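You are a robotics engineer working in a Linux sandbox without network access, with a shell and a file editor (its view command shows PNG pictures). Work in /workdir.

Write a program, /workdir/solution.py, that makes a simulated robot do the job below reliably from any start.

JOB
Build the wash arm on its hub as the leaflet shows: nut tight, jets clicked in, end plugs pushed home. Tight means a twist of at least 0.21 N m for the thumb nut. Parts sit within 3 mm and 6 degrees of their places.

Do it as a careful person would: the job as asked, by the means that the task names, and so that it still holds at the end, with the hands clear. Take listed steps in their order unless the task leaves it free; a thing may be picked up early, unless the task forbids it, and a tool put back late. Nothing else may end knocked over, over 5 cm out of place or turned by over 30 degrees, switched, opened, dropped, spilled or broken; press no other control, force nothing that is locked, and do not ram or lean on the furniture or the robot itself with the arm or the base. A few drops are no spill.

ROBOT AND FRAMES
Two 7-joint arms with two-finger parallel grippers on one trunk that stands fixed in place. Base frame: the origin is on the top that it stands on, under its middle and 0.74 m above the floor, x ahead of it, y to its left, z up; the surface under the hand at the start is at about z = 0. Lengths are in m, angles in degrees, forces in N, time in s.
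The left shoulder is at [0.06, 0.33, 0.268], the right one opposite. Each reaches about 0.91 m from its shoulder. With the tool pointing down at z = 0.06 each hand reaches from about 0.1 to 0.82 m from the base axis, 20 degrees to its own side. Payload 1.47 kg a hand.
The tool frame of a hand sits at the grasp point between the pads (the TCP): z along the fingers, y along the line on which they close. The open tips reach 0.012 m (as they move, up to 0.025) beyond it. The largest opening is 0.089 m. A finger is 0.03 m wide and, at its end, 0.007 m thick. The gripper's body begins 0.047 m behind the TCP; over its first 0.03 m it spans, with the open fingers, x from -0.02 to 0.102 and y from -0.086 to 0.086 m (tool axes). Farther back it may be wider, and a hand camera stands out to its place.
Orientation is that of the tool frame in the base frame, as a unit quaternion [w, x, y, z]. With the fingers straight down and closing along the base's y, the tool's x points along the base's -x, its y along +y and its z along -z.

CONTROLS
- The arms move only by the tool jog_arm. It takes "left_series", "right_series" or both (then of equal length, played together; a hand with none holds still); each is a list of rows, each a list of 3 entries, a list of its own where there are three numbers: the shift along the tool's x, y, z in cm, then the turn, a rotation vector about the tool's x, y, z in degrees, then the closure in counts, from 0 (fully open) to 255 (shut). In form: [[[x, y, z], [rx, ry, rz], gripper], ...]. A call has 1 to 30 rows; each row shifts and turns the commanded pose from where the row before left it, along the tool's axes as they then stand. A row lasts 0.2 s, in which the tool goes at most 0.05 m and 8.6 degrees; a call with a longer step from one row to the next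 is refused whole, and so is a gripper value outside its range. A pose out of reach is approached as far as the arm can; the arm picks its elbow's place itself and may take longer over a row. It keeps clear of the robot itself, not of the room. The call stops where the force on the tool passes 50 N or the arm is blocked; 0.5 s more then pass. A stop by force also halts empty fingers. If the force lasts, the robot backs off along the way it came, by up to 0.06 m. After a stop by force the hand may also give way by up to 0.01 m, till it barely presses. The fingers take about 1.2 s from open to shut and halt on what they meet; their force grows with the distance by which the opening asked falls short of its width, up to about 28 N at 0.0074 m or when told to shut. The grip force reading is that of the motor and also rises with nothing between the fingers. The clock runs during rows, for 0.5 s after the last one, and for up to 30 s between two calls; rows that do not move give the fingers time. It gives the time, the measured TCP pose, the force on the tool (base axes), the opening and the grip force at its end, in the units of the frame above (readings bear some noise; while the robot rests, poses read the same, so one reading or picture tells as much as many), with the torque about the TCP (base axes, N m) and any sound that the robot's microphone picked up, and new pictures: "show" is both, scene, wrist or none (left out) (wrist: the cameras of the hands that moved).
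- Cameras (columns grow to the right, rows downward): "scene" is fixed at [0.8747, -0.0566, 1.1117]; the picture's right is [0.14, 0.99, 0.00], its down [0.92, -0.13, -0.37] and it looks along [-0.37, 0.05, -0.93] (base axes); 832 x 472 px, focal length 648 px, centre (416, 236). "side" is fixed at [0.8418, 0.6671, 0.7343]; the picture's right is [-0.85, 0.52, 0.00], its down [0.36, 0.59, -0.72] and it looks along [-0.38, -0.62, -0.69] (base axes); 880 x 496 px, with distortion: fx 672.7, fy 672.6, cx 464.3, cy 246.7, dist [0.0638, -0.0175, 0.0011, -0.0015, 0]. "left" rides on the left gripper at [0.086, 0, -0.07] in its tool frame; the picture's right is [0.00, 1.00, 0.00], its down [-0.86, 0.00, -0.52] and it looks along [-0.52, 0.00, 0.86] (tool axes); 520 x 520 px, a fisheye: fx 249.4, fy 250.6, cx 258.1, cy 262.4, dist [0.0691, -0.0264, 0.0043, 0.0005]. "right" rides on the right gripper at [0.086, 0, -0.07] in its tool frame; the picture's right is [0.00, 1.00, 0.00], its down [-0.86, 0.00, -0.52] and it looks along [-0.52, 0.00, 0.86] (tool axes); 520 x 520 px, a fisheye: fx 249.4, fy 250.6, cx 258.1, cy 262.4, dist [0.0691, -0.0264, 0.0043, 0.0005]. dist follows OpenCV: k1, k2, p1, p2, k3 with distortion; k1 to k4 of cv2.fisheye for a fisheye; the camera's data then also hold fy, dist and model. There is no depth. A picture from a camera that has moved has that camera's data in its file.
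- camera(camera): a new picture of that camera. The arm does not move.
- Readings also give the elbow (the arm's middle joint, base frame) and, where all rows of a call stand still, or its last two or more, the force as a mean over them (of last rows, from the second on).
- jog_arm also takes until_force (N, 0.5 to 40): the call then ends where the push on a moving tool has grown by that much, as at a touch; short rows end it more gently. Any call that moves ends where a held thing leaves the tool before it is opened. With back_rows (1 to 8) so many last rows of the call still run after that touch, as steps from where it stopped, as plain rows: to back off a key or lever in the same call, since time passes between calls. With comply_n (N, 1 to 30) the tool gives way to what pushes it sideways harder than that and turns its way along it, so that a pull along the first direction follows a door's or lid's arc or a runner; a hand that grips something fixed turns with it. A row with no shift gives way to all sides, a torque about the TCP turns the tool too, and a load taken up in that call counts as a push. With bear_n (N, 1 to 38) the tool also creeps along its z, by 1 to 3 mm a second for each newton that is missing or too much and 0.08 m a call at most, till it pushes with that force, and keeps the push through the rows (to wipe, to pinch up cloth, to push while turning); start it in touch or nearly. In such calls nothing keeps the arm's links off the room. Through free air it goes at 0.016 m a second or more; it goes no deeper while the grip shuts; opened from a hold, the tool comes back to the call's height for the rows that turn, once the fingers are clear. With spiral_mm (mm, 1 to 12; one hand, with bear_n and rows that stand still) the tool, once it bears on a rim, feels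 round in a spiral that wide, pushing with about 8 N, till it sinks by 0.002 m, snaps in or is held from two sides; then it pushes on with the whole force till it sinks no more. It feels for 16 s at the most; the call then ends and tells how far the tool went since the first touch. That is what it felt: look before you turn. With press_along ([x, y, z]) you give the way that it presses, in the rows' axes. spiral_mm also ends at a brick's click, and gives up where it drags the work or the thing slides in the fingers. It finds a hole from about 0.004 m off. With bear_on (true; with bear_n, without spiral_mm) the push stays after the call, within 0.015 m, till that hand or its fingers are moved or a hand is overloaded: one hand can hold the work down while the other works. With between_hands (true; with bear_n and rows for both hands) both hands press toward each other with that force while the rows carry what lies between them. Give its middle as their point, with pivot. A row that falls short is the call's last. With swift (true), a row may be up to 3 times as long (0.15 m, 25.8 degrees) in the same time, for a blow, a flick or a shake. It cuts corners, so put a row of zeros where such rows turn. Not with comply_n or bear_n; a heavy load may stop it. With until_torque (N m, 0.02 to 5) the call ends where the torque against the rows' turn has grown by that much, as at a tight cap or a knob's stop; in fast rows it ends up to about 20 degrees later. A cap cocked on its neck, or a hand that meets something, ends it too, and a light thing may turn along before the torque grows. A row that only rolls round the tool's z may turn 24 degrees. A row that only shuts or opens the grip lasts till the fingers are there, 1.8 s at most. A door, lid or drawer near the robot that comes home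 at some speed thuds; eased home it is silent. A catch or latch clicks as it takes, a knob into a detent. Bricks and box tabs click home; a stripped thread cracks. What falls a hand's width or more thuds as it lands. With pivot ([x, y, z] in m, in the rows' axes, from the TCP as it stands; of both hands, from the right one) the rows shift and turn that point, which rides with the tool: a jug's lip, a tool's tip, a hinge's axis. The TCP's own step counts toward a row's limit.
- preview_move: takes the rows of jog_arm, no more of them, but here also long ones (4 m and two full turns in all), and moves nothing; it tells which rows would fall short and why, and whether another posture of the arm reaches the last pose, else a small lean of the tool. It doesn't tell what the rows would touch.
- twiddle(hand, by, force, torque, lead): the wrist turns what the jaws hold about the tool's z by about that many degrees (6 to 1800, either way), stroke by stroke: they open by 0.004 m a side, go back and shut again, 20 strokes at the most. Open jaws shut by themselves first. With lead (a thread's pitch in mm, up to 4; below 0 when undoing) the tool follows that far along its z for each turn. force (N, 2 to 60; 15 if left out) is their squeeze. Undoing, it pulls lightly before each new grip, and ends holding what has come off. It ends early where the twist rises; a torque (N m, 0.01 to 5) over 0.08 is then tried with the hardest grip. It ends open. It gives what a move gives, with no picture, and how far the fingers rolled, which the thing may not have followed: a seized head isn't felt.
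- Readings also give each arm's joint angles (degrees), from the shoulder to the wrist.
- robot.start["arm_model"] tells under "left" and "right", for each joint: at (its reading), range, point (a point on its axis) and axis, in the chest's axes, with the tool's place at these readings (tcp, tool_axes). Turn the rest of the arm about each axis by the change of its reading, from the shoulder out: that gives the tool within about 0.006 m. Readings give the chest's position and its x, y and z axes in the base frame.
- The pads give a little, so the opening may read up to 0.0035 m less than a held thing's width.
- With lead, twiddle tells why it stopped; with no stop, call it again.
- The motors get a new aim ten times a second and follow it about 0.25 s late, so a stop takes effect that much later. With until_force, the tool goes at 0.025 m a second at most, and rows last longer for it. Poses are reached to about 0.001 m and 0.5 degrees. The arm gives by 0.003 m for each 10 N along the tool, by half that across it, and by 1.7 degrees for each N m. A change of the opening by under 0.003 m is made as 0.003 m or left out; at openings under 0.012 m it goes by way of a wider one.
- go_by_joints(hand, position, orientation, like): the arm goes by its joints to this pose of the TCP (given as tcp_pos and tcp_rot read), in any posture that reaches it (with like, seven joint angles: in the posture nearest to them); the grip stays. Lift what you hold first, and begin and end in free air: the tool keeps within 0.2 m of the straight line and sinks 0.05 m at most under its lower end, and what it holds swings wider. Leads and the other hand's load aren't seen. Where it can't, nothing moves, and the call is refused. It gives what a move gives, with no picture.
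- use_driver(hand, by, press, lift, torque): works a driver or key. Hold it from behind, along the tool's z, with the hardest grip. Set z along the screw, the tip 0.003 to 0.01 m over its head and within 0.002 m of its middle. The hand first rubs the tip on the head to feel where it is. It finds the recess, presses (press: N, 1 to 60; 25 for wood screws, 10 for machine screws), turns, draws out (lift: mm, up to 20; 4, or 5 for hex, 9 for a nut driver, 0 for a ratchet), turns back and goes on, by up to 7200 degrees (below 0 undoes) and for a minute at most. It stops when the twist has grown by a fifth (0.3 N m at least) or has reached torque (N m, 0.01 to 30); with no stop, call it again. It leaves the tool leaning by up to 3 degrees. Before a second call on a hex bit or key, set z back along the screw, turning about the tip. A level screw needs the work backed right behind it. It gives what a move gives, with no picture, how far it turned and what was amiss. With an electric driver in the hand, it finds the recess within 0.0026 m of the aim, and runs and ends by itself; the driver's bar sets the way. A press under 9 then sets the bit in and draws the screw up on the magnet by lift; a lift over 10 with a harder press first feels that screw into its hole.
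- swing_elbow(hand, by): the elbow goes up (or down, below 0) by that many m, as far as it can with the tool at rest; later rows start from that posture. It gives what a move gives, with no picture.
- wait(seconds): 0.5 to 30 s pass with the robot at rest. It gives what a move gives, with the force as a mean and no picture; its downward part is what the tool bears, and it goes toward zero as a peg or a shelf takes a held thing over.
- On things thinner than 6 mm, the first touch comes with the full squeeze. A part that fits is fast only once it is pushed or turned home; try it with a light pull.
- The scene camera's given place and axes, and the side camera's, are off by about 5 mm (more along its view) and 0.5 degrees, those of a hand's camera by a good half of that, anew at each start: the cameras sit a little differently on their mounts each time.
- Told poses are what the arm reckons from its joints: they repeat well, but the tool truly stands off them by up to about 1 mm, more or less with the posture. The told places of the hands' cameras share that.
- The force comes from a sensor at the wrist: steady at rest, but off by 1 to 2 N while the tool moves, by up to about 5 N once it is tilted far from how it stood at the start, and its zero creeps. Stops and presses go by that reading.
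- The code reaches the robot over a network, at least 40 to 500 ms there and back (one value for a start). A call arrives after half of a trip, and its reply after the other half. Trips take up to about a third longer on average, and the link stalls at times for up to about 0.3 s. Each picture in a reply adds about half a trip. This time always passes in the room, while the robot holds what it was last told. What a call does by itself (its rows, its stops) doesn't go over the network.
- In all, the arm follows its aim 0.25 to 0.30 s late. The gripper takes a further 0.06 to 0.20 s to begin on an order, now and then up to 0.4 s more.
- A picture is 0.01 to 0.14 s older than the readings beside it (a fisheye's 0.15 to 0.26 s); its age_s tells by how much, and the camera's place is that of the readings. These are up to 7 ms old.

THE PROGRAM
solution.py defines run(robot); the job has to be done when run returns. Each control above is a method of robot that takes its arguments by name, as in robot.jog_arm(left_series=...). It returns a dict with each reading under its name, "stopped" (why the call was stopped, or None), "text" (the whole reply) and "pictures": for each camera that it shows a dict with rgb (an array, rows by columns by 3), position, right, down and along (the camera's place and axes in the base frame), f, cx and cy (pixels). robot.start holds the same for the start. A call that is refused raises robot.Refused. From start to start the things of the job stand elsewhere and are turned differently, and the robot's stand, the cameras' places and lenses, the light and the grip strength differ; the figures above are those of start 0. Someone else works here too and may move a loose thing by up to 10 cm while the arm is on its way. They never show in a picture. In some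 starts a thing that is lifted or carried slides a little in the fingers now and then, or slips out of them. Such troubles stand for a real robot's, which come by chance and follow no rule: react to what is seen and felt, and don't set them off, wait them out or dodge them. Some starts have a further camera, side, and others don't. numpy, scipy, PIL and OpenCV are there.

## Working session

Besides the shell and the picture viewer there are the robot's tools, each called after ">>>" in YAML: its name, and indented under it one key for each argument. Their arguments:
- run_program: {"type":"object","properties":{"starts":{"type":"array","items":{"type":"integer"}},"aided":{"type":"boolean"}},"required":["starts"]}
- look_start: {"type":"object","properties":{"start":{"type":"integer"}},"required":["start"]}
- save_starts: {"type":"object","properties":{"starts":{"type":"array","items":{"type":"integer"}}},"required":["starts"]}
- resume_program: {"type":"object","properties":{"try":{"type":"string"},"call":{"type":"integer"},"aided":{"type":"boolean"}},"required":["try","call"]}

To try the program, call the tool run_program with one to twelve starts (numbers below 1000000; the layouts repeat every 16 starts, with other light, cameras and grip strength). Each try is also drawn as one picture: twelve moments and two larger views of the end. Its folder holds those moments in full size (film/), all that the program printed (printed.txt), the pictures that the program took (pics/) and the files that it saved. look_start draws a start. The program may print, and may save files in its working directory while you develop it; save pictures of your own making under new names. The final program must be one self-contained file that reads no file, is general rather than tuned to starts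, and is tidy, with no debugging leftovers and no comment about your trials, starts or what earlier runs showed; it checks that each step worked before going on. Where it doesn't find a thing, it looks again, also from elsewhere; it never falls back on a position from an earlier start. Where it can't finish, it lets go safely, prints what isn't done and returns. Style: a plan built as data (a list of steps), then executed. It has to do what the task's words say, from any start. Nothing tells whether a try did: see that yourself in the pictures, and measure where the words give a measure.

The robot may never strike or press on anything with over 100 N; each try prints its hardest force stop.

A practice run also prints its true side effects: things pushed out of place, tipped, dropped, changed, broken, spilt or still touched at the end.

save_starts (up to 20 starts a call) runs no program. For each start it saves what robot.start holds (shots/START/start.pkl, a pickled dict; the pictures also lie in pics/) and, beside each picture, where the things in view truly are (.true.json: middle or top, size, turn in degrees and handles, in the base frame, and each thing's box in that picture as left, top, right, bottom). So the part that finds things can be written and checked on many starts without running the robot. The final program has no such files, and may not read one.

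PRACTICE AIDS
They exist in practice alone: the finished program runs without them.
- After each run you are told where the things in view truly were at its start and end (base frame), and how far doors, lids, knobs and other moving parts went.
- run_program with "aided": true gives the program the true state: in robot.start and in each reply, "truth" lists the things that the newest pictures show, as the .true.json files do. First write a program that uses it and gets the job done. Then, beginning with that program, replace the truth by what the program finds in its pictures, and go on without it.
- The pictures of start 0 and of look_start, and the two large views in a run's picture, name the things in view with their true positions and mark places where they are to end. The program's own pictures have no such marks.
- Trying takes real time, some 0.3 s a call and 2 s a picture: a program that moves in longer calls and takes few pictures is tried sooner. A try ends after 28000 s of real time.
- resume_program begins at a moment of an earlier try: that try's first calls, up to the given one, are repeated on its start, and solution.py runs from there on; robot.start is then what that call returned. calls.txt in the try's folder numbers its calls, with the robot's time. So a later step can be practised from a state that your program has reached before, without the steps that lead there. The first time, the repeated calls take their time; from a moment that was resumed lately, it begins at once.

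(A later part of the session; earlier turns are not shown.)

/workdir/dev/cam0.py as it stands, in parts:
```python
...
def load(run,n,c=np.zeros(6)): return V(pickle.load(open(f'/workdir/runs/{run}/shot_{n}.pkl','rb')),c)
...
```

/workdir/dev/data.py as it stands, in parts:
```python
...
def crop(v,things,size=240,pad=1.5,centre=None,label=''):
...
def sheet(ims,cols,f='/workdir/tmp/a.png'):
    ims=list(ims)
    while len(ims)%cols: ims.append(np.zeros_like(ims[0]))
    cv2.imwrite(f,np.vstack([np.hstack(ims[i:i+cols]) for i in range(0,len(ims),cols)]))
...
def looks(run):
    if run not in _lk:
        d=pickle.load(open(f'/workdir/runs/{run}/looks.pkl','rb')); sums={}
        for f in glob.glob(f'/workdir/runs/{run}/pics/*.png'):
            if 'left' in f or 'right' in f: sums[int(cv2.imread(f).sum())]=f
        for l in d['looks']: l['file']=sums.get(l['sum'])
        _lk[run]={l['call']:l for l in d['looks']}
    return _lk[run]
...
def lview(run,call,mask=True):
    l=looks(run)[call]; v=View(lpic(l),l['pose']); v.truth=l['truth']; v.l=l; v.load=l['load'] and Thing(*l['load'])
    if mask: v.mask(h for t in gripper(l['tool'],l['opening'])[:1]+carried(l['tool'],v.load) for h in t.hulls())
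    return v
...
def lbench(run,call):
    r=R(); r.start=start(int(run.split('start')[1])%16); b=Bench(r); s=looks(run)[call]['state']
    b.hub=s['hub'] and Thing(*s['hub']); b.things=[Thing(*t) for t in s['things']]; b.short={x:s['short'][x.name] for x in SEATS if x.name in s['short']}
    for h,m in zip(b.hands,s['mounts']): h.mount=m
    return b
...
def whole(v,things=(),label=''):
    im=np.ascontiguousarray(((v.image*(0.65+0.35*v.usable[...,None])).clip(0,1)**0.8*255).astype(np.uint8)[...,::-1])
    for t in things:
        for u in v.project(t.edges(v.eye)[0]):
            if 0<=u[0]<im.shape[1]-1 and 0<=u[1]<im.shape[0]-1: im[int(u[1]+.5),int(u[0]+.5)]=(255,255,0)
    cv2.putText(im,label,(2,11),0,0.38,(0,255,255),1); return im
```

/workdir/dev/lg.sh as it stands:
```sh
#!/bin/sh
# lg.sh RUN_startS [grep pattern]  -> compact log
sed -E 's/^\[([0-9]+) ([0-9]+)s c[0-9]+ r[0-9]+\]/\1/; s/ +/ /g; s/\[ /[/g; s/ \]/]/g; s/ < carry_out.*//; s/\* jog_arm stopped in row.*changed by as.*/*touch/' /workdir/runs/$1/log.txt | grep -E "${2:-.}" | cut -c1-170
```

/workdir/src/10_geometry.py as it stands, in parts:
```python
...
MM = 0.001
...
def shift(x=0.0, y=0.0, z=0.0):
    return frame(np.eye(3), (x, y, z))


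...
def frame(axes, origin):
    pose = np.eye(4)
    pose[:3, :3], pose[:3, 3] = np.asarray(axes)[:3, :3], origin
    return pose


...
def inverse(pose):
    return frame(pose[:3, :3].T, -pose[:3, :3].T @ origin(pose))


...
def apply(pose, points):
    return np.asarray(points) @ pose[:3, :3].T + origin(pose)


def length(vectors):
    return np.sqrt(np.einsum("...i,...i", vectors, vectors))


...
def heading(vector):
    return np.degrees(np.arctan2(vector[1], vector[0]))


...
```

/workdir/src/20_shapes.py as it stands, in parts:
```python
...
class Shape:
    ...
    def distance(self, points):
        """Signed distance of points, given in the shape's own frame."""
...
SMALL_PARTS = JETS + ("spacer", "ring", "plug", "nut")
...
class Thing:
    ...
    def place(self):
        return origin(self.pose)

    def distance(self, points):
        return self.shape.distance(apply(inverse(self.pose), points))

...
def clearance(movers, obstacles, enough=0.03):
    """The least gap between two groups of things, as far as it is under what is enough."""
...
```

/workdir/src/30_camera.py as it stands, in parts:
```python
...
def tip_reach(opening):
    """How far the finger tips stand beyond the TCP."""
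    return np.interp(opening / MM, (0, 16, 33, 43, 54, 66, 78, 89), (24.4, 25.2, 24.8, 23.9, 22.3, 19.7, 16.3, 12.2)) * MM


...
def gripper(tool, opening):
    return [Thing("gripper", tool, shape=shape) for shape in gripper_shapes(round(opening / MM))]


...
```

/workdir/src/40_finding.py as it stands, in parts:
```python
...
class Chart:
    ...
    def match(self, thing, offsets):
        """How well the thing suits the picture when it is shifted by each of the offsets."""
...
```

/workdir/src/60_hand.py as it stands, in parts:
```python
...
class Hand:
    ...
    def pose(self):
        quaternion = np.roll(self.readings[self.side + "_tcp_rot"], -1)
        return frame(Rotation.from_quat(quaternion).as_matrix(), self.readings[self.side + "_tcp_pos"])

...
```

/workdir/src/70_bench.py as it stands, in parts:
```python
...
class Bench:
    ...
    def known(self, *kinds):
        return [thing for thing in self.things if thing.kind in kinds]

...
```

```bash
cd /workdir && dev/lg.sh 027_start74 | awk '/STEP fit the middle jet on the second/{p=1} p' | grep -v ' hub ' | head -50 | cut -c1-130; echo; dev/lg.sh 027_start75 | awk '/STEP fit the outer jet on the first/{p=1} p' | grep -v ' hub ' | head -44 | cut -c1-130
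```

```text
275 STEP fit the middle jet on the second side
275 route left [303.1 -91.7 70.] z[-0. 0. -1.] cam-90 w75 o89 cost0.7 q[55 6 -3 123 0 51 -39]
283 part blue jet [302.9 -121.7 8.] t90 h-56.7 s1.90 ERR[0.9 0.3 -0.] (t90 y-146.0)
283 > regrip
283 route right [303.7 -123. 26.6] z[-0. -0. -1.] cam-57 w16 o30 cost1.5 q[43 -10 4 144 1 47 103]
290 part blue jet [302.2 -121.6 8.] t90 h-56.7 s1.95 ERR[0.2 0.4 -0.] (t90 y-146.0)
291 part blue jet [302.3 -121.7 7.9] t90 h-56.7 s1.97 ERR[0.3 0.3 -0.1] (t90 y-146.0)
293 feel 4 short 0.4 F[0. -1.1 0.7]
295 took w15.6 (plan 16.0) load [-1.2 0. 18.3] ax[100. -0.2 0.2]
295 > lay_down
295 route right [442.3 -362.9 27.3] z[-0. -0. -1.] cam-90 w16 o30 cost0.4 q[-1 0 3 133 0 48 93]
298 *touch
298 feel 3 short 2.3 F[0. -0.7 1.]
302 part blue jet [442.3 -360.6 7.9] t90 h-89.9 s2.03 ERR[0.3 0.4 -0.1] (t90 y-180.0)
302 route right [442.3 -330.6 70.] z[-0. 0. -1.] cam-90 w75 o89 cost0.2 q[3 -1 4 131 0 49 96]
306 part blue jet [442.4 -360.5 8.] t90 h-89.9 s1.95 ERR[0.4 0.5 -0.] (t90 y-180.0)
306 > regrip
306 route right [442.4 -362. 26.6] z[-0. 0. -1.] cam-90 w16 o30 cost0.4 q[-1 0 3 133 0 47 92]
310 part blue jet [442.5 -360.5 8.] t90 h-89.9 s1.95 ERR[0.5 0.5 -0.] (t90 y-180.0)
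311 part blue jet [442.3 -360.5 7.9] t90 h-89.9 s2.04 ERR[0.3 0.5 -0.1] (t90 y-180.0)
313 feel 4 short 0.3 F[0.1 -1. 1.]
315 took w15.6 (plan 16.0) load [-1.7 0. 18.4] ax[100. 0.3 0.1]
315 > lay_down
315 route right [442.3 -362.2 27.4] z[0. -0. -1.] cam-90 w16 o30 cost0.3 q[-1 0 3 133 0 48 92]
318 *touch
318 feel 3 short 1.6 F[-0.2 -0.8 1.4]
322 part blue jet [442.7 -360.3 7.5] t90 h-89.9 s2.07 ERR[0.7 0.7 -0.5] (t90 y-180.0)
322 route right [442.7 -330.3 70.] z[-0. 0. -1.] cam-90 w75 o89 cost0.2 q[3 -1 4 131 0 49 97]
326 part blue jet [442.9 -360.4 7.6] t90 h-89.9 s1.95 ERR[0.9 0.6 -0.4] (t90 y-180.0)
326 > regrip
326 route right [442.9 -361.9 26.2] z[-0. 0. -1.] cam-90 w16 o30 cost0.4 q[-1 0 3 133 0 47 92]
330 part blue jet [442.7 -360.2 7.6] t90 h-89.9 s1.95 ERR[0.7 0.8 -0.4] (t90 y-180.0)
331 part blue jet [442.8 -360.2 7.6] t90 h-89.9 s2.05 ERR[0.8 0.8 -0.4] (t90 y-180.0)
333 feel 4 short 0.6 F[0.1 -0.9 1.1]
335 took w15.6 (plan 16.0) load [-1.7 0. 18.1] ax[100. 0.3 0.3]
335 > lay_down
335 route right [442.8 -361.9 27.2] z[0. -0. -1.] cam-90 w16 o30 cost0.3 q[0 0 3 132 0 48 92]
338 *touch
338 feel 3 short 1.6 F[0.1 -0.9 1.]
342 part blue jet [443.2 -360.7 7.7] t90 h-89.9 s2.06 ERR[0.2 0.3 -0.3] (t90 y-180.0)
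342 route right [443.2 -330.7 70.] z[-0. 0. -1.] cam-90 w75 o89 cost0.2 q[3 0 4 131 0 49 96]
346 part blue jet [443.1 -360.7 7.8] t90 h-89.9 s1.91 ERR[0.1 0.3 -0.2] (t90 y-180.0)
346 SETBACK the blue jet cannot be taken the right way < fetch < fit_part
346 > let_go
346 STEP fit the middle jet on the second side
346 route right [443.1 -330.7 70.] z[-0. 0. -1.] cam-90 w75 o89 cost0.3 q[3 -1 4 131 0 49 96]
350 part blue jet [443. -360.7 7.8] t90 h-89.9 s1.97 ERR[0. 0.3 -0.2] (t90 y-180.0)
350 > regrip
350 route right [443. -362.2 26.4] z[-0. 0. -1.] cam-90 w16 o30 cost0.4 q[-1 0 3 133 0 47 92]
354 part blue jet [443. -360.6 7.8] t90 h-89.9 s1.97 ERR[0. 0.4 -0.2] (t90 y-180.0)

278 STEP fit the outer jet on the first side
278 route right [562.8 -274.1 26.5] z[0. 0. -1.] cam78 w16 o20 cost2.9 q[3 2 0 130 0 48 -75]
281 part red jet [560.7 -288. 7.9] t90 h77.7 s1.95 ERR[1.7 -1. -0.1] (t90 y79.0)
282 part red jet [560.3 -288.4 8.1] t90 h77.7 s1.97 ERR[1.3 -1.4 0.1] (t90 y79.0)
285 *touch
285 feel 4 short 7.6 F[0.1 0.5 -0.2]
285 SETBACK the fingers met something on their way to the red jet < close_on < take < fetch < fit_part
285 > let_go
286 STEP fit the outer jet on the first side
286 route right [563.5 -273.6 29.9] z[-0. -0.1 -1.] cam78 w16 o24 cost3.2 q[2 20 1 105 -7 56 -71]
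288 part red jet [560.2 -288.4 8.1] t90 h77.7 s1.96 ERR[1.2 -1.4 0.1] (t90 y79.0)
289 part red jet [560.2 -288.7 8.2] t90 h77.7 s2.02 ERR[1.2 -1.7 0.2] (t90 y79.0)
291 *touch
291 feel 4 short 7.5 F[-0.1 0.6 0.3]
291 SETBACK the fingers met something on their way to the red jet < close_on < take < fetch < fit_part
291 > let_go
292 STEP fit the outer jet on the first side
292 route right [452.5 -265.8 44.6] z[0. -0. -1.] cam80 w16 o30 cost0.4 q[5 0 -4 132 0 48 -79]
295 part red jet [451.4 -268.4 20.9] t0 h-23.6 s2.04 ERR[0.4 -1.4 -0.1] (t0 y104.0)
296 part red jet [451.6 -268.2 20.9] t0 h37.3 s2.04 ERR[0.6 -1.2 -0.1] (t0 y104.0)
298 feel 4 short 0.5 F[0. 0.4 -0.4]
300 took w16.0 (plan 16.0) load [0.4 0. 23.2] ax[0.3 -0. -100.]
300 route right [563. -572. 95.2] z[0. 0. -1.] cam78 w16 o30 cost0.4 q[-32 14 -1 110 0 56 -111]
302 load [0.7 0. 23.2] ax[1.4 -0. -100.] red jet [504.1 -610.4 139.1] t0 h74.0 s0.53 ERR[0.1 -1.4 0.1] (t0 y103.0)
303 load [0.6 0. 23.2] ax[2. -0. -100.] red jet [563.1 -573.2 89.2] t0 h90.5 s0.56 ERR[0.1 -1.2 0.2] (t1 y103.0)
306 *touch
306 feel 3 short 8.0 F[0.2 0.4 1.6]
307 load [0.8 0. 23.2] ax[1.5 -0. -100.] red jet [568.9 -572.6 81.7] t0 h-105.7 s0.56 ERR[-0.1 -1.6 -0.3] (t1 y103.0)
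307 try 1 [0.1 0. -0.]
309 feel 8 short 0.8 F[1.4 0.2 0.8]
310 feel 10 short 6.0 F[-0.2 1.5 9.7]
314 sits outer jet on the first side True red jet [562. -573. 70.] t0 h0.0 s0.00 ERR[-0. -1. -0.] (t0 y103.0) 2.06 short 1.0
314 STEP fit the outer jet on the second side
314 route right [539. -309.9 70.] z[0. -0. -1.] cam45 w75 o89 cost0.3 q[-3 8 -3 121 0 51 -51]
319 part red jet [560.4 -288.6 8.2] t90 h77.7 s2.06 ERR[1.4 -1.6 0.2] (t90 y79.0)
319 > regrip
319 route right [560.7 -287.2 26.8] z[0. 0. -1.] cam78 w16 o24 cost2.6 q[1 1 0 131 0 48 -77]
323 part red jet [560.4 -288.1 8.2] t90 h77.7 s2.00 ERR[1.4 -1.1 0.2] (t90 y79.0)
324 part red jet [560.2 -288.3 8.3] t90 h77.7 s2.01 ERR[1.2 -1.3 0.3] (t90 y79.0)
326 *touch
326 feel 4 short 8.5 F[-0.5 0.6 1.]
326 SETBACK the fingers met something on their way to the red jet < close_on < take < regrip < fetch < fit_part
326 > let_go
327 STEP fit the outer jet on the second side
```

```bash
cd /workdir && export OMP_NUM_THREADS=1 OPENBLAS_NUM_THREADS=1 && dev/lg.sh 027_start75 'mount|board|rest' | head -8;  dev/lg.sh 027_start75 | awk '/STEP fit the outer jet on the second/{p=1} p' | grep -E 'route.* w(16|2.)|short' | cut -c1-110; cat > tmp/v.py <<'E'
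exec(open('/workdir/dev/data.py').read())
ims=[]
for c in (281,282):
    v=lview('027_start75',c); b=lbench('027_start75',288)
    bd=b.known('board')[0]; print(bd.place/MM,heading(bd.pose[:3,0]))
    j=min(b.known('red jet'),key=lambda t:t.place[2])
    ims.append(whole(v,[bd,j],str(c)))
    ims.append(crop(v,[j,bd],520,5))
sheet(ims,2)
E
python3 tmp/v.py; cat src/20_shapes.py | sed -n '95,180p'
```

```text
7 mount [-3.9 3.3 2.6] 0.86
14 mount [0.2 1.1 -0.4] 0.88
22 mount [0.3 1. -0.6] 0.92
363 mount [0.2 1. -0.4] 0.89
379 board [404.6 -226.9 0.] t0 h14.4 s2.24 ERR[-0.4 0.1] (t0 y104.0)
379 rest [457.9 -825.6 -0.] t0 h-9.7 s2.29
430 mount [0.2 1. -0.4] 0.87
437 mount [-3.9 3.2 2.6] 0.87
319 route right [560.7 -287.2 26.8] z[0. 0. -1.] cam78 w16 o24 cost2.6 q[1 1 0 131 0 48 -77]
326 feel 4 short 8.5 F[-0.5 0.6 1.]
332 route right [561.1 -286.7 26.9] z[0. 0. -1.] cam78 w16 o24 cost3.7 q[1 1 0 131 0 48 -77]
339 feel 4 short 8.3 F[-0.4 0.7 1.]
345 route right [561. -286.6 27.1] z[0. 0. -1.] cam78 w16 o24 cost4.7 q[1 1 0 131 0 48 -77]
352 feel 4 short 8.0 F[-0.8 0.4 1.1]
387 route right [560.6 -286.6 26.6] z[0. 0. -1.] cam77 w16 o24 cost5.7 q[1 1 0 131 0 48 -76]
394 feel 4 short 8.7 F[0. 0.6 0.8]
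400 route right [560.7 -286.8 26.8] z[0. 0. -1.] cam77 w16 o24 cost6.7 q[1 1 0 131 0 48 -76]
407 feel 4 short 8.6 F[-0.2 0.8 0.7]
413 route right [560.8 -286.2 26.9] z[0. 0. -1.] cam77 w16 o24 cost7.7 q[1 1 0 131 0 48 -76]
420 feel 4 short 8.4 F[-0.7 0.3 1.]
462 route right [560.7 -286.5 26.6] z[0. 0. -1.] cam79 w16 o24 cost8.7 q[1 2 0 131 0 48 -78]
469 feel 4 short 8.8 F[-0.2 0.3 0.7]
475 route right [560.5 -286.7 26.8] z[-0. -0. -1.] cam79 w16 o24 cost9.8 q[1 1 0 131 0 48 -78]
482 feel 4 short 8.3 F[-0.3 0.4 0.7]
[ 406.3  -228.35   -0.01] 14.7578669761636
[ 406.3  -228.35   -0.01] 14.7578669761636
    def edges(self, eye):
        points, tangents = (np.vstack(parts) for parts in zip(*(thing.edges(eye) for thing in self.things)))
        shown = ~np.any([thing.hides(points, eye) for thing in self.things], axis=0)
        return points[shown], tangents[shown]


JET = Shape(cones=[(-11, 3.6, -3, 4), (-3, 8, 6.4, 8), (6.4, 8, 11, 5.7)], marks=[(0, 11, 1.4)], spacing=1.4)
SHAPES = {
    "hub": Shape(cones=[(0, 74.8, 10.2, 74.7), (12, 24, 30, 17.7), (30, 8, 70.5, 8), (70.5, 8, 72, 6.8),
                        (72, 4, 93, 3.9)], spacing=3),
    "arm": Shape(cones=[(-16, 21, 16, 21)], boxes=[((0, 0, 0), (170, 15, 11))], bore=8.4, spacing=5,
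                 marks=[(side * x, 11, 4) for x in (48, 89, 130) for side in (-1, 1)]),
    "ring": Shape(cones=[(-4.5, 18, 4.5, 18)], bore=8.5, rounding=0.6),
    "spacer": Shape(cones=[(-4, 15, 4, 15)], bore=4.35, rounding=1.0),
    "nut": Shape(cones=[(-8.5, 9, -2.5, 9), (-2.5, 16, 8.5, 16)], bore=3.8, rounding=0.3),
    "red jet": JET,
    "blue jet": JET,
    "plug": Shape(boxes=[((0, 0, 13.25), (10.5, 14.25, 7.25)), ((0, 0, -7.4), (6.25, 10.75, 13.4))]),
    "board": Shape(boxes=[((0, 0, 9), (115, 85, 9))], spacing=8),
    "rest": Shape(boxes=[((0, 0, 5), (175, 35, 5))], spacing=8),
    "tray": Shape(boxes=[((0, 0, 5), (155, 75, 5))], spacing=8),
    "leaflet": Shape(boxes=[((0, 0, 0), (150, 210, 1))], spacing=10),
    "table": Shape(boxes=[((0, 0, -500), (2000, 2000, 500))], spacing=2000),
    "link": Shape(cones=[(-60, 25, -25, 60), (-25, 60, 25, 60), (25, 60, 60, 25)], spacing=30),
    "link with berth": Shape(cones=[(-160, 66, -66, 160), (-66, 160, 66, 160), (66, 160, 160, 66)], spacing=80),
}
# The room to leave round things that are more than what shows: the board's pegs, the leaflet's stand, the crockery.
KEEP_OUT = {
    "board": Shape(boxes=[((0, 0, 9), (115, 85, 9)), ((-20, -55, 22), (7, 7, 4)), ((-20, 0, 22), (4, 4, 4)),
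                          ((-20, 55, 22), (4, 4, 4))], spacing=8),
    "leaflet": Shape(boxes=[((0, 0, -20), (155, 215, 25))], spacing=20),
    "tray": Shape(boxes=[((0, 0, 18), (160, 80, 18)), ((-65, 0, 85), (95, 80, 85))], spacing=20),
}
JETS = ("red jet", "blue jet")
SMALL_PARTS = JETS + ("spacer", "ring", "plug", "nut")
JET_STEM = 8 * MM
TOPS = {"board": 18 * MM, "rest": 10 * MM, "hub": 12 * MM}


@dataclass(eq=False)
class Thing:
    kind: str
    pose: np.ndarray
    score: float = 0.0
    shape: Shape = None

    def __post_init__(self):
        self.shape = self.shape or SHAPES[self.kind]

    @property
    def place(self):
        return origin(self.pose)

    def distance(self, points):
        return self.shape.distance(apply(inverse(self.pose), points))

    def hides(self, points, eye):
        into = inverse(self.pose)
        return self.shape.hides(apply(into, points), apply(into, eye))

    def at(self, pose):
        return Thing(self.kind, pose, self.score, self.shape)

    def edges(self, eye):
        points, tangents = self.shape.edges(apply(inverse(self.pose), eye))
        return apply(self.pose, points), tangents @ self.pose[:3, :3].T

    def hulls(self):
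        return [apply(self.pose, hull) for hull in self.shape.hulls]

    def points(self):
        return apply(self.pose, self.shape.points)


def clearance(movers, obstacles, enough=0.03):
    """The least gap between two groups of things, as far as it is under what is enough."""
    places = np.reshape([obstacle.place for obstacle in obstacles], (-1, 3))
    for mover in movers:
        points = mover.points()
        for obstacle, distance in zip(obstacles, mover.distance(places)):
            if distance - obstacle.shape.radius < enough:
                enough = min(enough, obstacle.distance(points).min(), mover.distance(obstacle.points()).min())
    return enough
```

View /workdir/tmp/a.png

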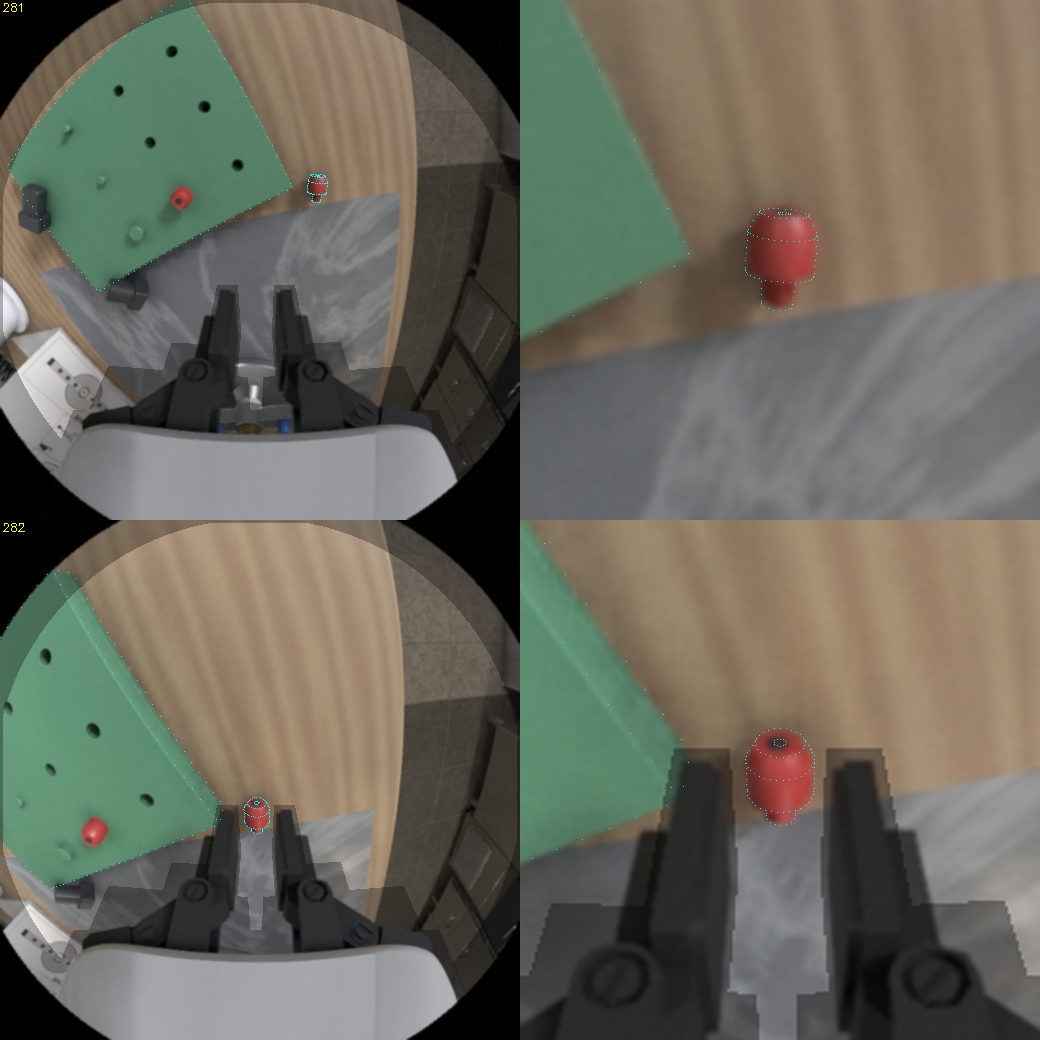

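```bash
cd /workdir && export OMP_NUM_THREADS=1 OPENBLAS_NUM_THREADS=1 && grep -n -A42 '^def tip_reach' src/30_camera.py; sed -n '1,50p' src/20_shapes.py; grep -E '^(32[3-6]|28[3-5]) ' runs/027_start75/full.txt | sed -E 's/ +/ /g' | cut -c1-330; for s in 66 69; do dev/lg.sh 027_start$s | grep -B7 'SETBACK the fingers met' | cut -c1-130; done; cat > tmp/v.py <<'E'
exec(open('/workdir/dev/data.py').read())
b=lbench('027_start75',324); bd=b.known('board')[0]
T=looks('027_start75')[324]['tool']; T=frame(T,(.5604,-.2872,.0268))
print(apply(inverse(T),apply(bd.pose,(.115,-.085,.018)))/MM, tip_reach(.024)/MM, clearance(gripper(T,.024)[:1],[bd])/MM)
E
python3 tmp/v.py
```

```text
13:def tip_reach(opening):
14-    """How far the finger tips stand beyond the TCP."""
15-    return np.interp(opening / MM, (0, 16, 33, 43, 54, 66, 78, 89), (24.4, 25.2, 24.8, 23.9, 22.3, 19.7, 16.3, 12.2)) * MM
16-
17-
18-@lru_cache(maxsize=None)
19-def gripper_shapes(opening_mm):
20-    """The fingers with their links and the palm, and the rest of the hand with its camera."""
21-    def block(lower, upper):
22-        return np.add(lower, upper) / 2, np.abs(np.subtract(upper, lower)) / 2
23-
24-    half, tip = opening_mm / 2, tip_reach(opening_mm * MM) / MM
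25-    finger = [((-15, half, tip - 36), (15, half + 7.5, tip)), ((-12, half, tip - 56), (12, half + 22, tip - 34)),
26-              ((-15, half / 3, -60), (15, half + 42, tip - 50))]
27-    front = [np.multiply(corners, (1, side, 1)) for corners in finger for side in (-1, 1)]
28-    front.append(((-22, -52, -77), (22, 52, -47)))
29-    back = [((-34, -52, -150), (34, 52, -77)), ((-40, -50, -280), (40, 56, -150)), ((-54, -18, -127), (-28, 18, -83)),
30-            ((30, -10, -125), (90, 10, -85)), ((76, -18, -100), (116, 18, -62))]
31-    return (Shape(boxes=[block(*corners) for corners in front], spacing=4),
32-            Shape(boxes=[block(*corners) for corners in back], spacing=12))
33-
34-
35-def gripper(tool, opening):
36-    return [Thing("gripper", tool, shape=shape) for shape in gripper_shapes(round(opening / MM))]
37-
38-
39-def ramp(value, start, end):
40-    return np.clip((value - start) / (end - start), 0, 1)
41-
42-
43-def sample(image, pixels):
44-    """The image's values at a two-dimensional array of pixel positions."""
45-    pixels = pixels.astype(np.float32)
46-    return cv2.remap(image, pixels[..., 0], pixels[..., 1], cv2.INTER_LINEAR)
47-
48-
49-# Each rule takes how red and how blue a pixel is beside green, how grey it is, and how light.
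50-USUAL_CAST = (0.04, -0.09)
51-COLOURS = {
52-    "red jet": lambda red, blue, grey, light: ramp(red + 0.5 * blue, 0.2, 0.5),
53-    "blue jet": lambda red, blue, grey, light: ramp(blue - 0.4 * red, 0.15, 0.45),
54-    "board": lambda red, blue, grey, light: ramp(-red, 0.08, 0.25) * ramp(blue, 0.1, 0),
55-    "plug": lambda red, blue, grey, light: grey * ramp(light, -0.1, -0.6),
# ---------------------------------------------------------------- shapes

class Shape:
    """A solid made of cones about its z axis and of boxes.

    cones: (lower z, lower radius, upper z, upper radius); boxes: (centre, half sizes);
    bore: radius of a hole along z; marks: (x, z, radius) of further circles that show on top;
    rounding: how far within the solid its rounded rims appear.
    """

    def __init__(self, cones=(), boxes=(), bore=0.0, marks=(), rounding=0.0, spacing=2.0):
        self.cones = np.reshape(cones, (-1, 4)) * MM
        self.boxes = np.reshape(boxes, (-1, 2, 3)) * MM
        self.bore, self.spacing = bore * MM, spacing * MM
        rims = {(0.0, z, r) for cone in self.cones for z, r in cone.reshape(2, 2)}
        if bore:
            rims |= {(0.0, z, self.bore) for z in (self.cones[:, 0].min(), self.cones[:, 2].max())}
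        rims = [(x, z - np.sign(z) * rounding * MM, r - 0.3 * rounding * MM) for x, z, r in sorted(rims)]
        curves = [self.circle(*rim) for rim in rims + list(np.reshape(marks, (-1, 3)) * MM)]
        self.hulls = [np.vstack([self.circle(0, z, r)[0] for z, r in cone.reshape(2, 2)]) for cone in self.cones]
        signs = np.array(list(product((-1, 1), repeat=3)))
        for centre, half in self.boxes:
            self.hulls.append(centre + signs * half)
            curves += [self.line(centre + sign * half, centre + (sign + 2 * axis) * half)
                       for sign in signs for axis in (X, Y, Z) if sign @ axis < 0]
        self.points, self.tangents = (np.vstack(parts) for parts in zip(*curves))
        self.radius = length(self.points).max()

    def circle(self, x, z, radius):
        count = max(12, int(2 * np.pi * radius / self.spacing))
        angle = 2 * np.pi * np.arange(count) / count
        outward = np.c_[np.cos(angle), np.sin(angle), 0 * angle]
        return (x, 0, z) + radius * outward, np.cross(Z, outward)

    def line(self, start, end):
        count = max(2, int(length(end - start) / self.spacing))
        share = (np.arange(count)[:, None] + 0.5) / count
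        return start + share * (end - start), np.tile(unit(end - start), (count, 1))

    def distance(self, points):
        """Signed distance of points, given in the shape's own frame."""
        radial, height = np.hypot(points[..., 0], points[..., 1]), points[..., 2]
        nearest = np.full(radial.shape, np.inf)
        for low, low_radius, high, high_radius in self.cones:
            excess = np.stack([radial - np.interp(height, (low, high), (low_radius, high_radius)),
                               np.maximum(low - height, height - high)], -1)
            nearest = np.minimum(nearest, box_distance(excess))
        for centre, half in self.boxes:
            nearest = np.minimum(nearest, box_distance(np.abs(points - centre) - half))
        return np.maximum(nearest, self.bore - radial) if self.bore else nearest
283 r jog_arm {'right_series': 1} [ 563. -275.2 61.2] E [-0.4 0.3 -0.3] 0.1 F [-0.1 0.6 0.1] q [ -7 21 14 120 -8 40 -66] 
284 r jog_arm {'right_series': 1} [ 563. -275.2 61.2] E [-0. 0.7 -0.5] 0.1 F [-0.1 0.7 -0.1] q [ -7 21 14 120 -8 40 -66] 
285 r jog_arm {'right_series': 9, 'until_force': 4} [ 563.2 -275.5 34.3] E [0.2 0.4 7.6] 0.0 F [ 0.1 0.5 -0.2] q [ -7 25 13 120 -10 36 -65] stopped in row 9 (right hand): the force on the tool changed by as much as was asked; the commanded pose now lies on the row's line, as far along as the tool got
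323 r jog_arm {'right_series': 3, 'show': 'wrist'} [ 500.6 -325.5 140.4] E [-0.6 -0.2 0.4] 0.2 F [0. 0.6 0.2] q [ -3 1 4 131 0 48 -77] 
324 r jog_arm {'right_series': 7, 'show': 'wrist'} [ 560.7 -286.3 62. ] E [-0. 0.3 0.2] 0.2 F [-0.2 0.3 0.1] q [ 4 20 1 121 -1 39 -72] 
325 r jog_arm {'right_series': 1} [ 560.6 -286.4 62.1] E [0. 0.4 0.2] 0.2 F [-0.3 0.5 -0.1] q [ 4 20 1 121 -1 39 -72] 
326 r jog_arm {'right_series': 9, 'until_force': 4} [ 560.8 -286.7 35.4] E [0.2 0.1 8.5] 0.0 F [-0.5 0.6 1. ] q [ 4 23 1 121 -1 36 -72] stopped in row 9 (right hand): the force on the tool changed by as much as was asked; the commanded pose now lies on the row's line, as far along as the tool got
515 pressed True
516 STEP fit the first end plug
516 route left [399.7 172.6 44.1] z[-0. 0. -1.] cam90 w29 o43 cost1.5 q[27 1 1 131 0 48 118]
522 part plug [400.5 194.7 28.2] t90 h-90.4 s1.34 ERR[0.5 -0.3 -0.8] (t0 y-90.0)
523 part plug [400.5 194.7 28.2] t90 h-90.4 s0.67 ERR[-21.5 20.7 0.2] (t8 y-88.0)
525 *touch
525 feel 4 short 20.0 F[-0.3 -0.2 1.6]
525 SETBACK the fingers met something on their way to the plug < close_on < take < fetch < fit_part
21 route left [522.2 245.5 110.] z[-0. -0. -1.] cam-45 w75 o89 cost0.4 q[6 1 -4 122 0 57 -43]
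28 STEP fit the bearing ring
28 route left [459.6 174.6 43.9] z[-0. -0. -1.] cam-60 w36 o44 cost0.5 q[16 -1 -4 134 0 47 -48]
31 part ring [460.6 176.1 22.5] t0 h86.6 s1.48 ERR[0.6 1.1 -0.5] (t0 y90.0)
32 part ring [460.4 176. 22.5] t0 h42.5 s1.54 ERR[0.4 1. -0.5] (t0 y90.0)
35 *touch
35 feel 4 short 11.2 F[0.2 -0.4 0.3]
35 SETBACK the fingers met something on their way to the ring < close_on < take < fetch < fit_part
[  0.63 -23.28   8.81] 25.011764705882353 3.7782595666453096
```

```bash
cd /workdir && export OMP_NUM_THREADS=1 OPENBLAS_NUM_THREADS=1 && cat > dev/t_finger.py <<'E'
exec(open('/workdir/dev/data.py').read())
import re
rows=[]
for d in sorted(glob.glob('/workdir/runs/'+sys.argv[1])):
    if not os.path.exists(d+'/looks.pkl'): continue
    lk=pickle.load(open(d+'/looks.pkl','rb'))['looks']
    lines=open(d+'/log.txt').read().split('\n')
    for i,l in enumerate(lines):
        m=re.match(r'\[(\d+) .*feel 4 short ([\d.]+)',l)
        if not m: continue
        nxt=' '.join(lines[i+1:i+3])
        if not('took' in nxt or '< take' in nxt): continue
        c,short=int(m[1]),float(m[2]); k=[x for x in lk if x['call']<c][-1]
        T=k['tool']@shift(z=.035-short*MM); o=k['opening']
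        things=[Thing(*t) for t in k['state']['things']]; tip=apply(T,(tip_reach(o)-.005)*Z)
        tgt=min((t for t in things if t.kind in SMALL_PARTS+('arm',)),key=lambda t:length(t.place-tip))
        obs=[t for t in things if t is not tgt]
        # free thickness at heights
        res=[]
        for up in (3,7,10,14,20,28):
            outs=np.arange(0,30,.5); xs=np.arange(-15,15.1,1)
            P=np.array([[[(x,s*(o/MM/2+u),tip_reach(o)/MM-up) for x in xs] for s in(-1,1)] for u in outs])*MM
            D=np.min([t.distance(apply(T,P)) for t in obs],axis=0)<0.2*MM
            hit=D.any((1,2))
            res.append(f'{outs[hit.argmax()]:4.1f}@{xs[D[hit.argmax()].any(0)].mean():+03.0f}' if hit.any() else '   -    ')
        if any(r.strip()!='-' and float(r[:4])<22 for r in res) or short>3: rows.append((short>3,f'{d[-11:]} {c:3d} {tgt.kind[:5]:5} o{o/MM:.0f} short{short:5.1f} '+' '.join(res)))
for _,r in sorted(rows): print(r)
E
python3 dev/t_finger.py '0[12][278]_*'
```

```text
/017_start1  29 ring  o50 short  0.7 18.5@-15    -        -        -        -        -    
/018_start0 159 blue  o24 short  0.8 10.0@-15 10.5@-15 11.0@-15    -        -        -    
/018_start0 189 blue  o24 short  1.0 11.5@-15 11.5@-15 11.5@-15 11.5@-15    -        -    
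/018_start1  29 ring  o50 short  0.5 16.0@-12    -        -        -        -        -    
/018_start4  37 ring  o50 short  0.8 19.5@-14 19.0@-15 19.0@-14 19.0@-14    -        -    
/018_start4 110 space o43 short  0.5 21.5@+14 21.0@+15 27.5@+15    -        -        -    
/018_start4 356 red j o19 short  0.6 10.0@-15 10.0@-15 10.0@-15 10.0@-15    -        -    
/018_start9 100 nut   o36 short  0.3 17.5@+02 18.0@-15 18.0@-15    -        -        -    
022_start49  34 ring  o50 short  0.3 16.5@-11    -        -        -        -        -    
022_start52 113 nut   o47 short  0.9 20.5@-15 20.5@-15 20.5@-15    -        -        -    
022_start55  80 space o33 short  0.6 17.5@-15 16.0@-15 14.5@-15    -        -        -    
022_start57 100 nut   o40 short  0.4 13.5@+04 16.0@+00 18.0@-15    -        -        -    
022_start60 276 blue  o30 short  0.7 13.5@+15 13.5@+15 13.5@+15 13.5@+15    -        -    
022_start61  43 ring  o50 short  0.3 20.5@-13 21.0@-13 22.5@-14    -        -        -    
027_start66 215 blue  o36 short  0.7 19.0@-09 19.5@-11 27.0@-06    -        -        -    
027_start66 267 blue  o20 short  0.3 12.0@-15 12.0@-15 12.0@-15 12.0@-15    -        -    
027_start66 312 red j o37 short  1.0 18.0@-03 18.5@-03 20.5@-02    -        -        -    
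027_start66 365 red j o24 short  0.4 18.5@+15 18.5@+15 18.5@+15 18.5@+15    -        -    
027_start69  42 ring  o43 short  0.6 13.5@-15 13.5@-15 13.0@-15 13.0@-15    -        -    
027_start69 108 nut   o47 short  0.5 17.5@-02 17.5@-02 17.5@-01    -        -        -    
027_start69 189 blue  o20 short  0.2 10.0@-15 10.0@-15 10.0@-15 10.0@-15    -        -    
027_start69 244 blue  o20 short  0.4 12.5@+15 12.5@+15 12.5@+15 12.5@+15    -        -    
027_start72 170 blue  o24 short  0.2 16.0@-15 14.5@-15 15.0@-15    -        -        -    
027_start72 389 red j o20 short  0.3 10.0@-15 10.0@-15 10.5@-15 10.5@-15    -        -    
027_start74 128 nut   o46 short  0.4 20.0@-15 20.0@-15 20.0@-15    -        -        -    
027_start74 241 blue  o20 short  0.8 14.5@-15 14.5@-15 14.5@-15 14.5@-15    -        -    
027_start75  41 ring  o50 short  0.3 13.5@+15    -        -        -        -        -    
027_start75 180 blue  o30 short  0.5 14.5@-14 14.5@-14 14.5@-14 14.5@-14    -        -    
027_start75 208 blue  o30 short  0.2 19.0@-15 19.0@-15 19.0@-15 19.0@-15    -        -    
027_start78  35 ring  o50 short  0.8 20.0@-14 20.5@-14 21.0@+08 21.0@+07    -        -    
027_start78 227 blue  o20 short  0.2 10.0@-15 10.0@-15 10.0@-15 10.0@-15    -        -    
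027_start79  36 ring  o50 short  0.7  9.0@-15 11.0@-15    -        -        -        -    
027_start79 208 blue  o24 short  0.3 15.0@+15 15.0@+15 15.0@+15 15.0@+15    -        -    
/018_start3  31 ring  o50 short  3.7    -        -        -        -        -        -    
/018_start3  42 ring  o50 short  3.6    -        -        -        -        -        -    
/018_start9 326 blue  o20 short 16.1    -        -        -        -        -        -    
027_start66 525 plug  o43 short 20.0    -        -        -        -        -        -    
027_start69  35 ring  o43 short 11.2 15.0@-07 15.0@-07    -        -        -        -    
027_start75 285 red j o20 short  7.6 12.5@-10 12.0@-11    -        -        -        -    
027_start75 291 red j o24 short  7.5 11.0@-11 11.0@-11    -        -        -        -    
027_start75 326 red j o24 short  8.5 11.5@+00 11.5@+00    -        -        -        -    
027_start75 339 red j o24 short  8.3 11.5@+00 11.5@+00    -        -        -        -    
027_start75 352 red j o24 short  8.0 11.5@+00 11.5@+00    -        -        -        -    
027_start75 394 red j o24 short  8.7 12.0@-01 12.0@-01    -        -        -        -    
027_start75 407 red j o24 short  8.6 11.5@-01 11.5@-01    -        -        -        -    
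027_start75 420 red j o24 short  8.4 11.5@+00 11.5@+00    -        -        -        -    
027_start75 469 red j o24 short  8.8 11.5@+00 11.5@+00    -        -        -        -    
027_start75 482 red j o24 short  8.3 11.5@-00 11.5@-00    -        -        -        -    
```

```bash
cd /workdir && export OMP_NUM_THREADS=1 OPENBLAS_NUM_THREADS=1 && python3 - <<'E'
s=open('dev/t_finger.py').read()
s=s[:s.index('        # free thickness')]+'''        outs=np.arange(0,30,.5); xs=np.arange(-15,15.1,1)
        up=11 if short<3 else 5
        P=np.array([[[(x,s*(o/MM/2+u),tip_reach(o)/MM-up) for x in xs] for s in(-1,1)] for u in outs])*MM
        D=(np.min([t.distance(apply(T,P)) for t in obs],axis=0)<0.2*MM).any(1)
        f=np.where(D.any(0),outs[D.argmax(0)],30); f=np.minimum(f[15:],f[15::-1])
        if f[:13].min()<19: rows.append((short>3,f'{d[-11:]} {c:3d} {tgt.kind[:4]:4} {short:4.1f} '+' '.join(f'{x:2.0f}' for x in f)))
for _,r in sorted(rows): print(r)
'''
open('dev/t_finger2.py','w').write(s)
E
python3 dev/t_finger2.py '0[12][278]_*'; grep -n -A22 '^def calibrate_mount' src/30_camera.py; grep -n 'gripper(' src/*.py | wc -l
```

```text
/018_start0 159 blue  0.8 30 30 30 30 30 28 26 24 23 21 20 18 16 14 13 11
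/018_start0 189 blue  1.0 30 30 30 30 30 30 30 29 27 25 22 20 18 16 14 12
/018_start4 356 red   0.6 27 26 25 24 22 22 20 19 18 17 16 14 14 12 12 10
027_start69  42 ring  0.6 27 26 25 24 23 22 22 20 20 18 18 17 16 15 14 13
027_start69 108 nut   0.5 18 18 17 18 18 18 18 19 19 19 20 20 20 30 30 30
027_start69 189 blue  0.2 30 30 28 27 26 24 23 22 20 18 17 16 14 13 12 10
027_start69 244 blue  0.4 30 30 30 30 30 30 28 26 24 23 21 20 18 16 14 12
027_start72 389 red   0.3 30 30 30 30 30 28 26 24 22 20 19 17 16 14 12 10
027_start75 180 blue  0.5 16 16 16 16 16 16 16 16 15 15 15 15 14 14 14 14
027_start78 227 blue  0.2 30 30 28 27 26 24 22 21 20 18 17 16 14 12 11 10
027_start69  35 ring 11.2 18 18 17 16 16 16 16 15 16 18 20 22 22 23 24 24
027_start75 285 red   7.6 18 17 16 16 16 15 14 14 14 13 12 12 14 16 18 20
027_start75 291 red   7.5 16 16 16 15 14 14 14 13 12 12 12 11 13 14 16 18
027_start75 326 red   8.5 12 12 12 13 14 14 14 15 16 16 16 17 18 18 19 20
027_start75 339 red   8.3 12 12 12 13 14 14 14 15 16 16 17 18 18 18 19 20
027_start75 352 red   8.0 12 12 12 13 14 14 14 15 16 16 16 17 18 18 18 19
027_start75 394 red   8.7 12 12 14 14 14 15 16 16 16 17 18 18 18 19 20 20
027_start75 407 red   8.6 12 12 13 14 14 14 15 16 16 16 17 18 18 18 19 20
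027_start75 420 red   8.4 12 12 12 13 14 14 14 15 16 16 16 17 18 18 19 20
027_start75 469 red   8.8 12 12 12 13 14 14 14 15 16 16 16 17 18 18 18 19
027_start75 482 red   8.3 12 12 12 13 14 14 14 15 16 16 16 17 18 18 18 19
161:def calibrate_mount(pictures):
162-    """The camera's true pose in the tool frame, from the open fingers, and how well they fit."""
163-    ends = np.array([np.multiply(edge, (1, side, 1)) for edge in FINGER_OUTLINE for side in (-1, 1)]) * MM
164-    points = np.vstack([np.linspace(start, end, 8) for start, end in ends])
165-    tangents = np.repeat(unit(ends[:, 1] - ends[:, 0]), 8, axis=0)
166-    views = [View(picture, NOMINAL_MOUNT) for picture in pictures]
167-    lens = views[0]
168-    image = np.median([view.image for view in views], axis=0).astype(np.float32)
169-    finger = ramp(image.max(-1), 0.32, 0.16).astype(np.float32)
170-    gradient = np.dstack(np.gradient(cv2.GaussianBlur(finger, (0, 0), 1.5))[::-1])
171-    normals = lens.normals(points, tangents)[1]
172-    trials = np.mgrid[-10:10.1, -10:10.1, -16:16.1:2].reshape(3, -1).T * MM @ NOMINAL_MOUNT[:3, :3].T
173-    contrast = np.abs((sample(gradient, lens.project(points - trials[:, None])) * normals).sum(-1))
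174-    mount = moved(NOMINAL_MOUNT, trials[contrast.mean(1).argmax()])
175-    for reach in (4, 3, 2, 2):
176-        lens.pose = mount
177-        pixels, normals, _ = lens.normals(points, tangents)
178-        offsets, weights = seek_edges(image, pixels, normals, reach)
179-        slopes = []
180-        for step in 1e-5 * np.eye(6):
181-            lens.pose = nudged(mount, step)
182-            slopes.append(((lens.project(points) - pixels) * normals).sum(-1) / 1e-5)
183-        mount = nudged(mount, solve_twist(np.transpose(slopes), offsets, 2 * weights, twist_between(NOMINAL_MOUNT, mount),
11
```

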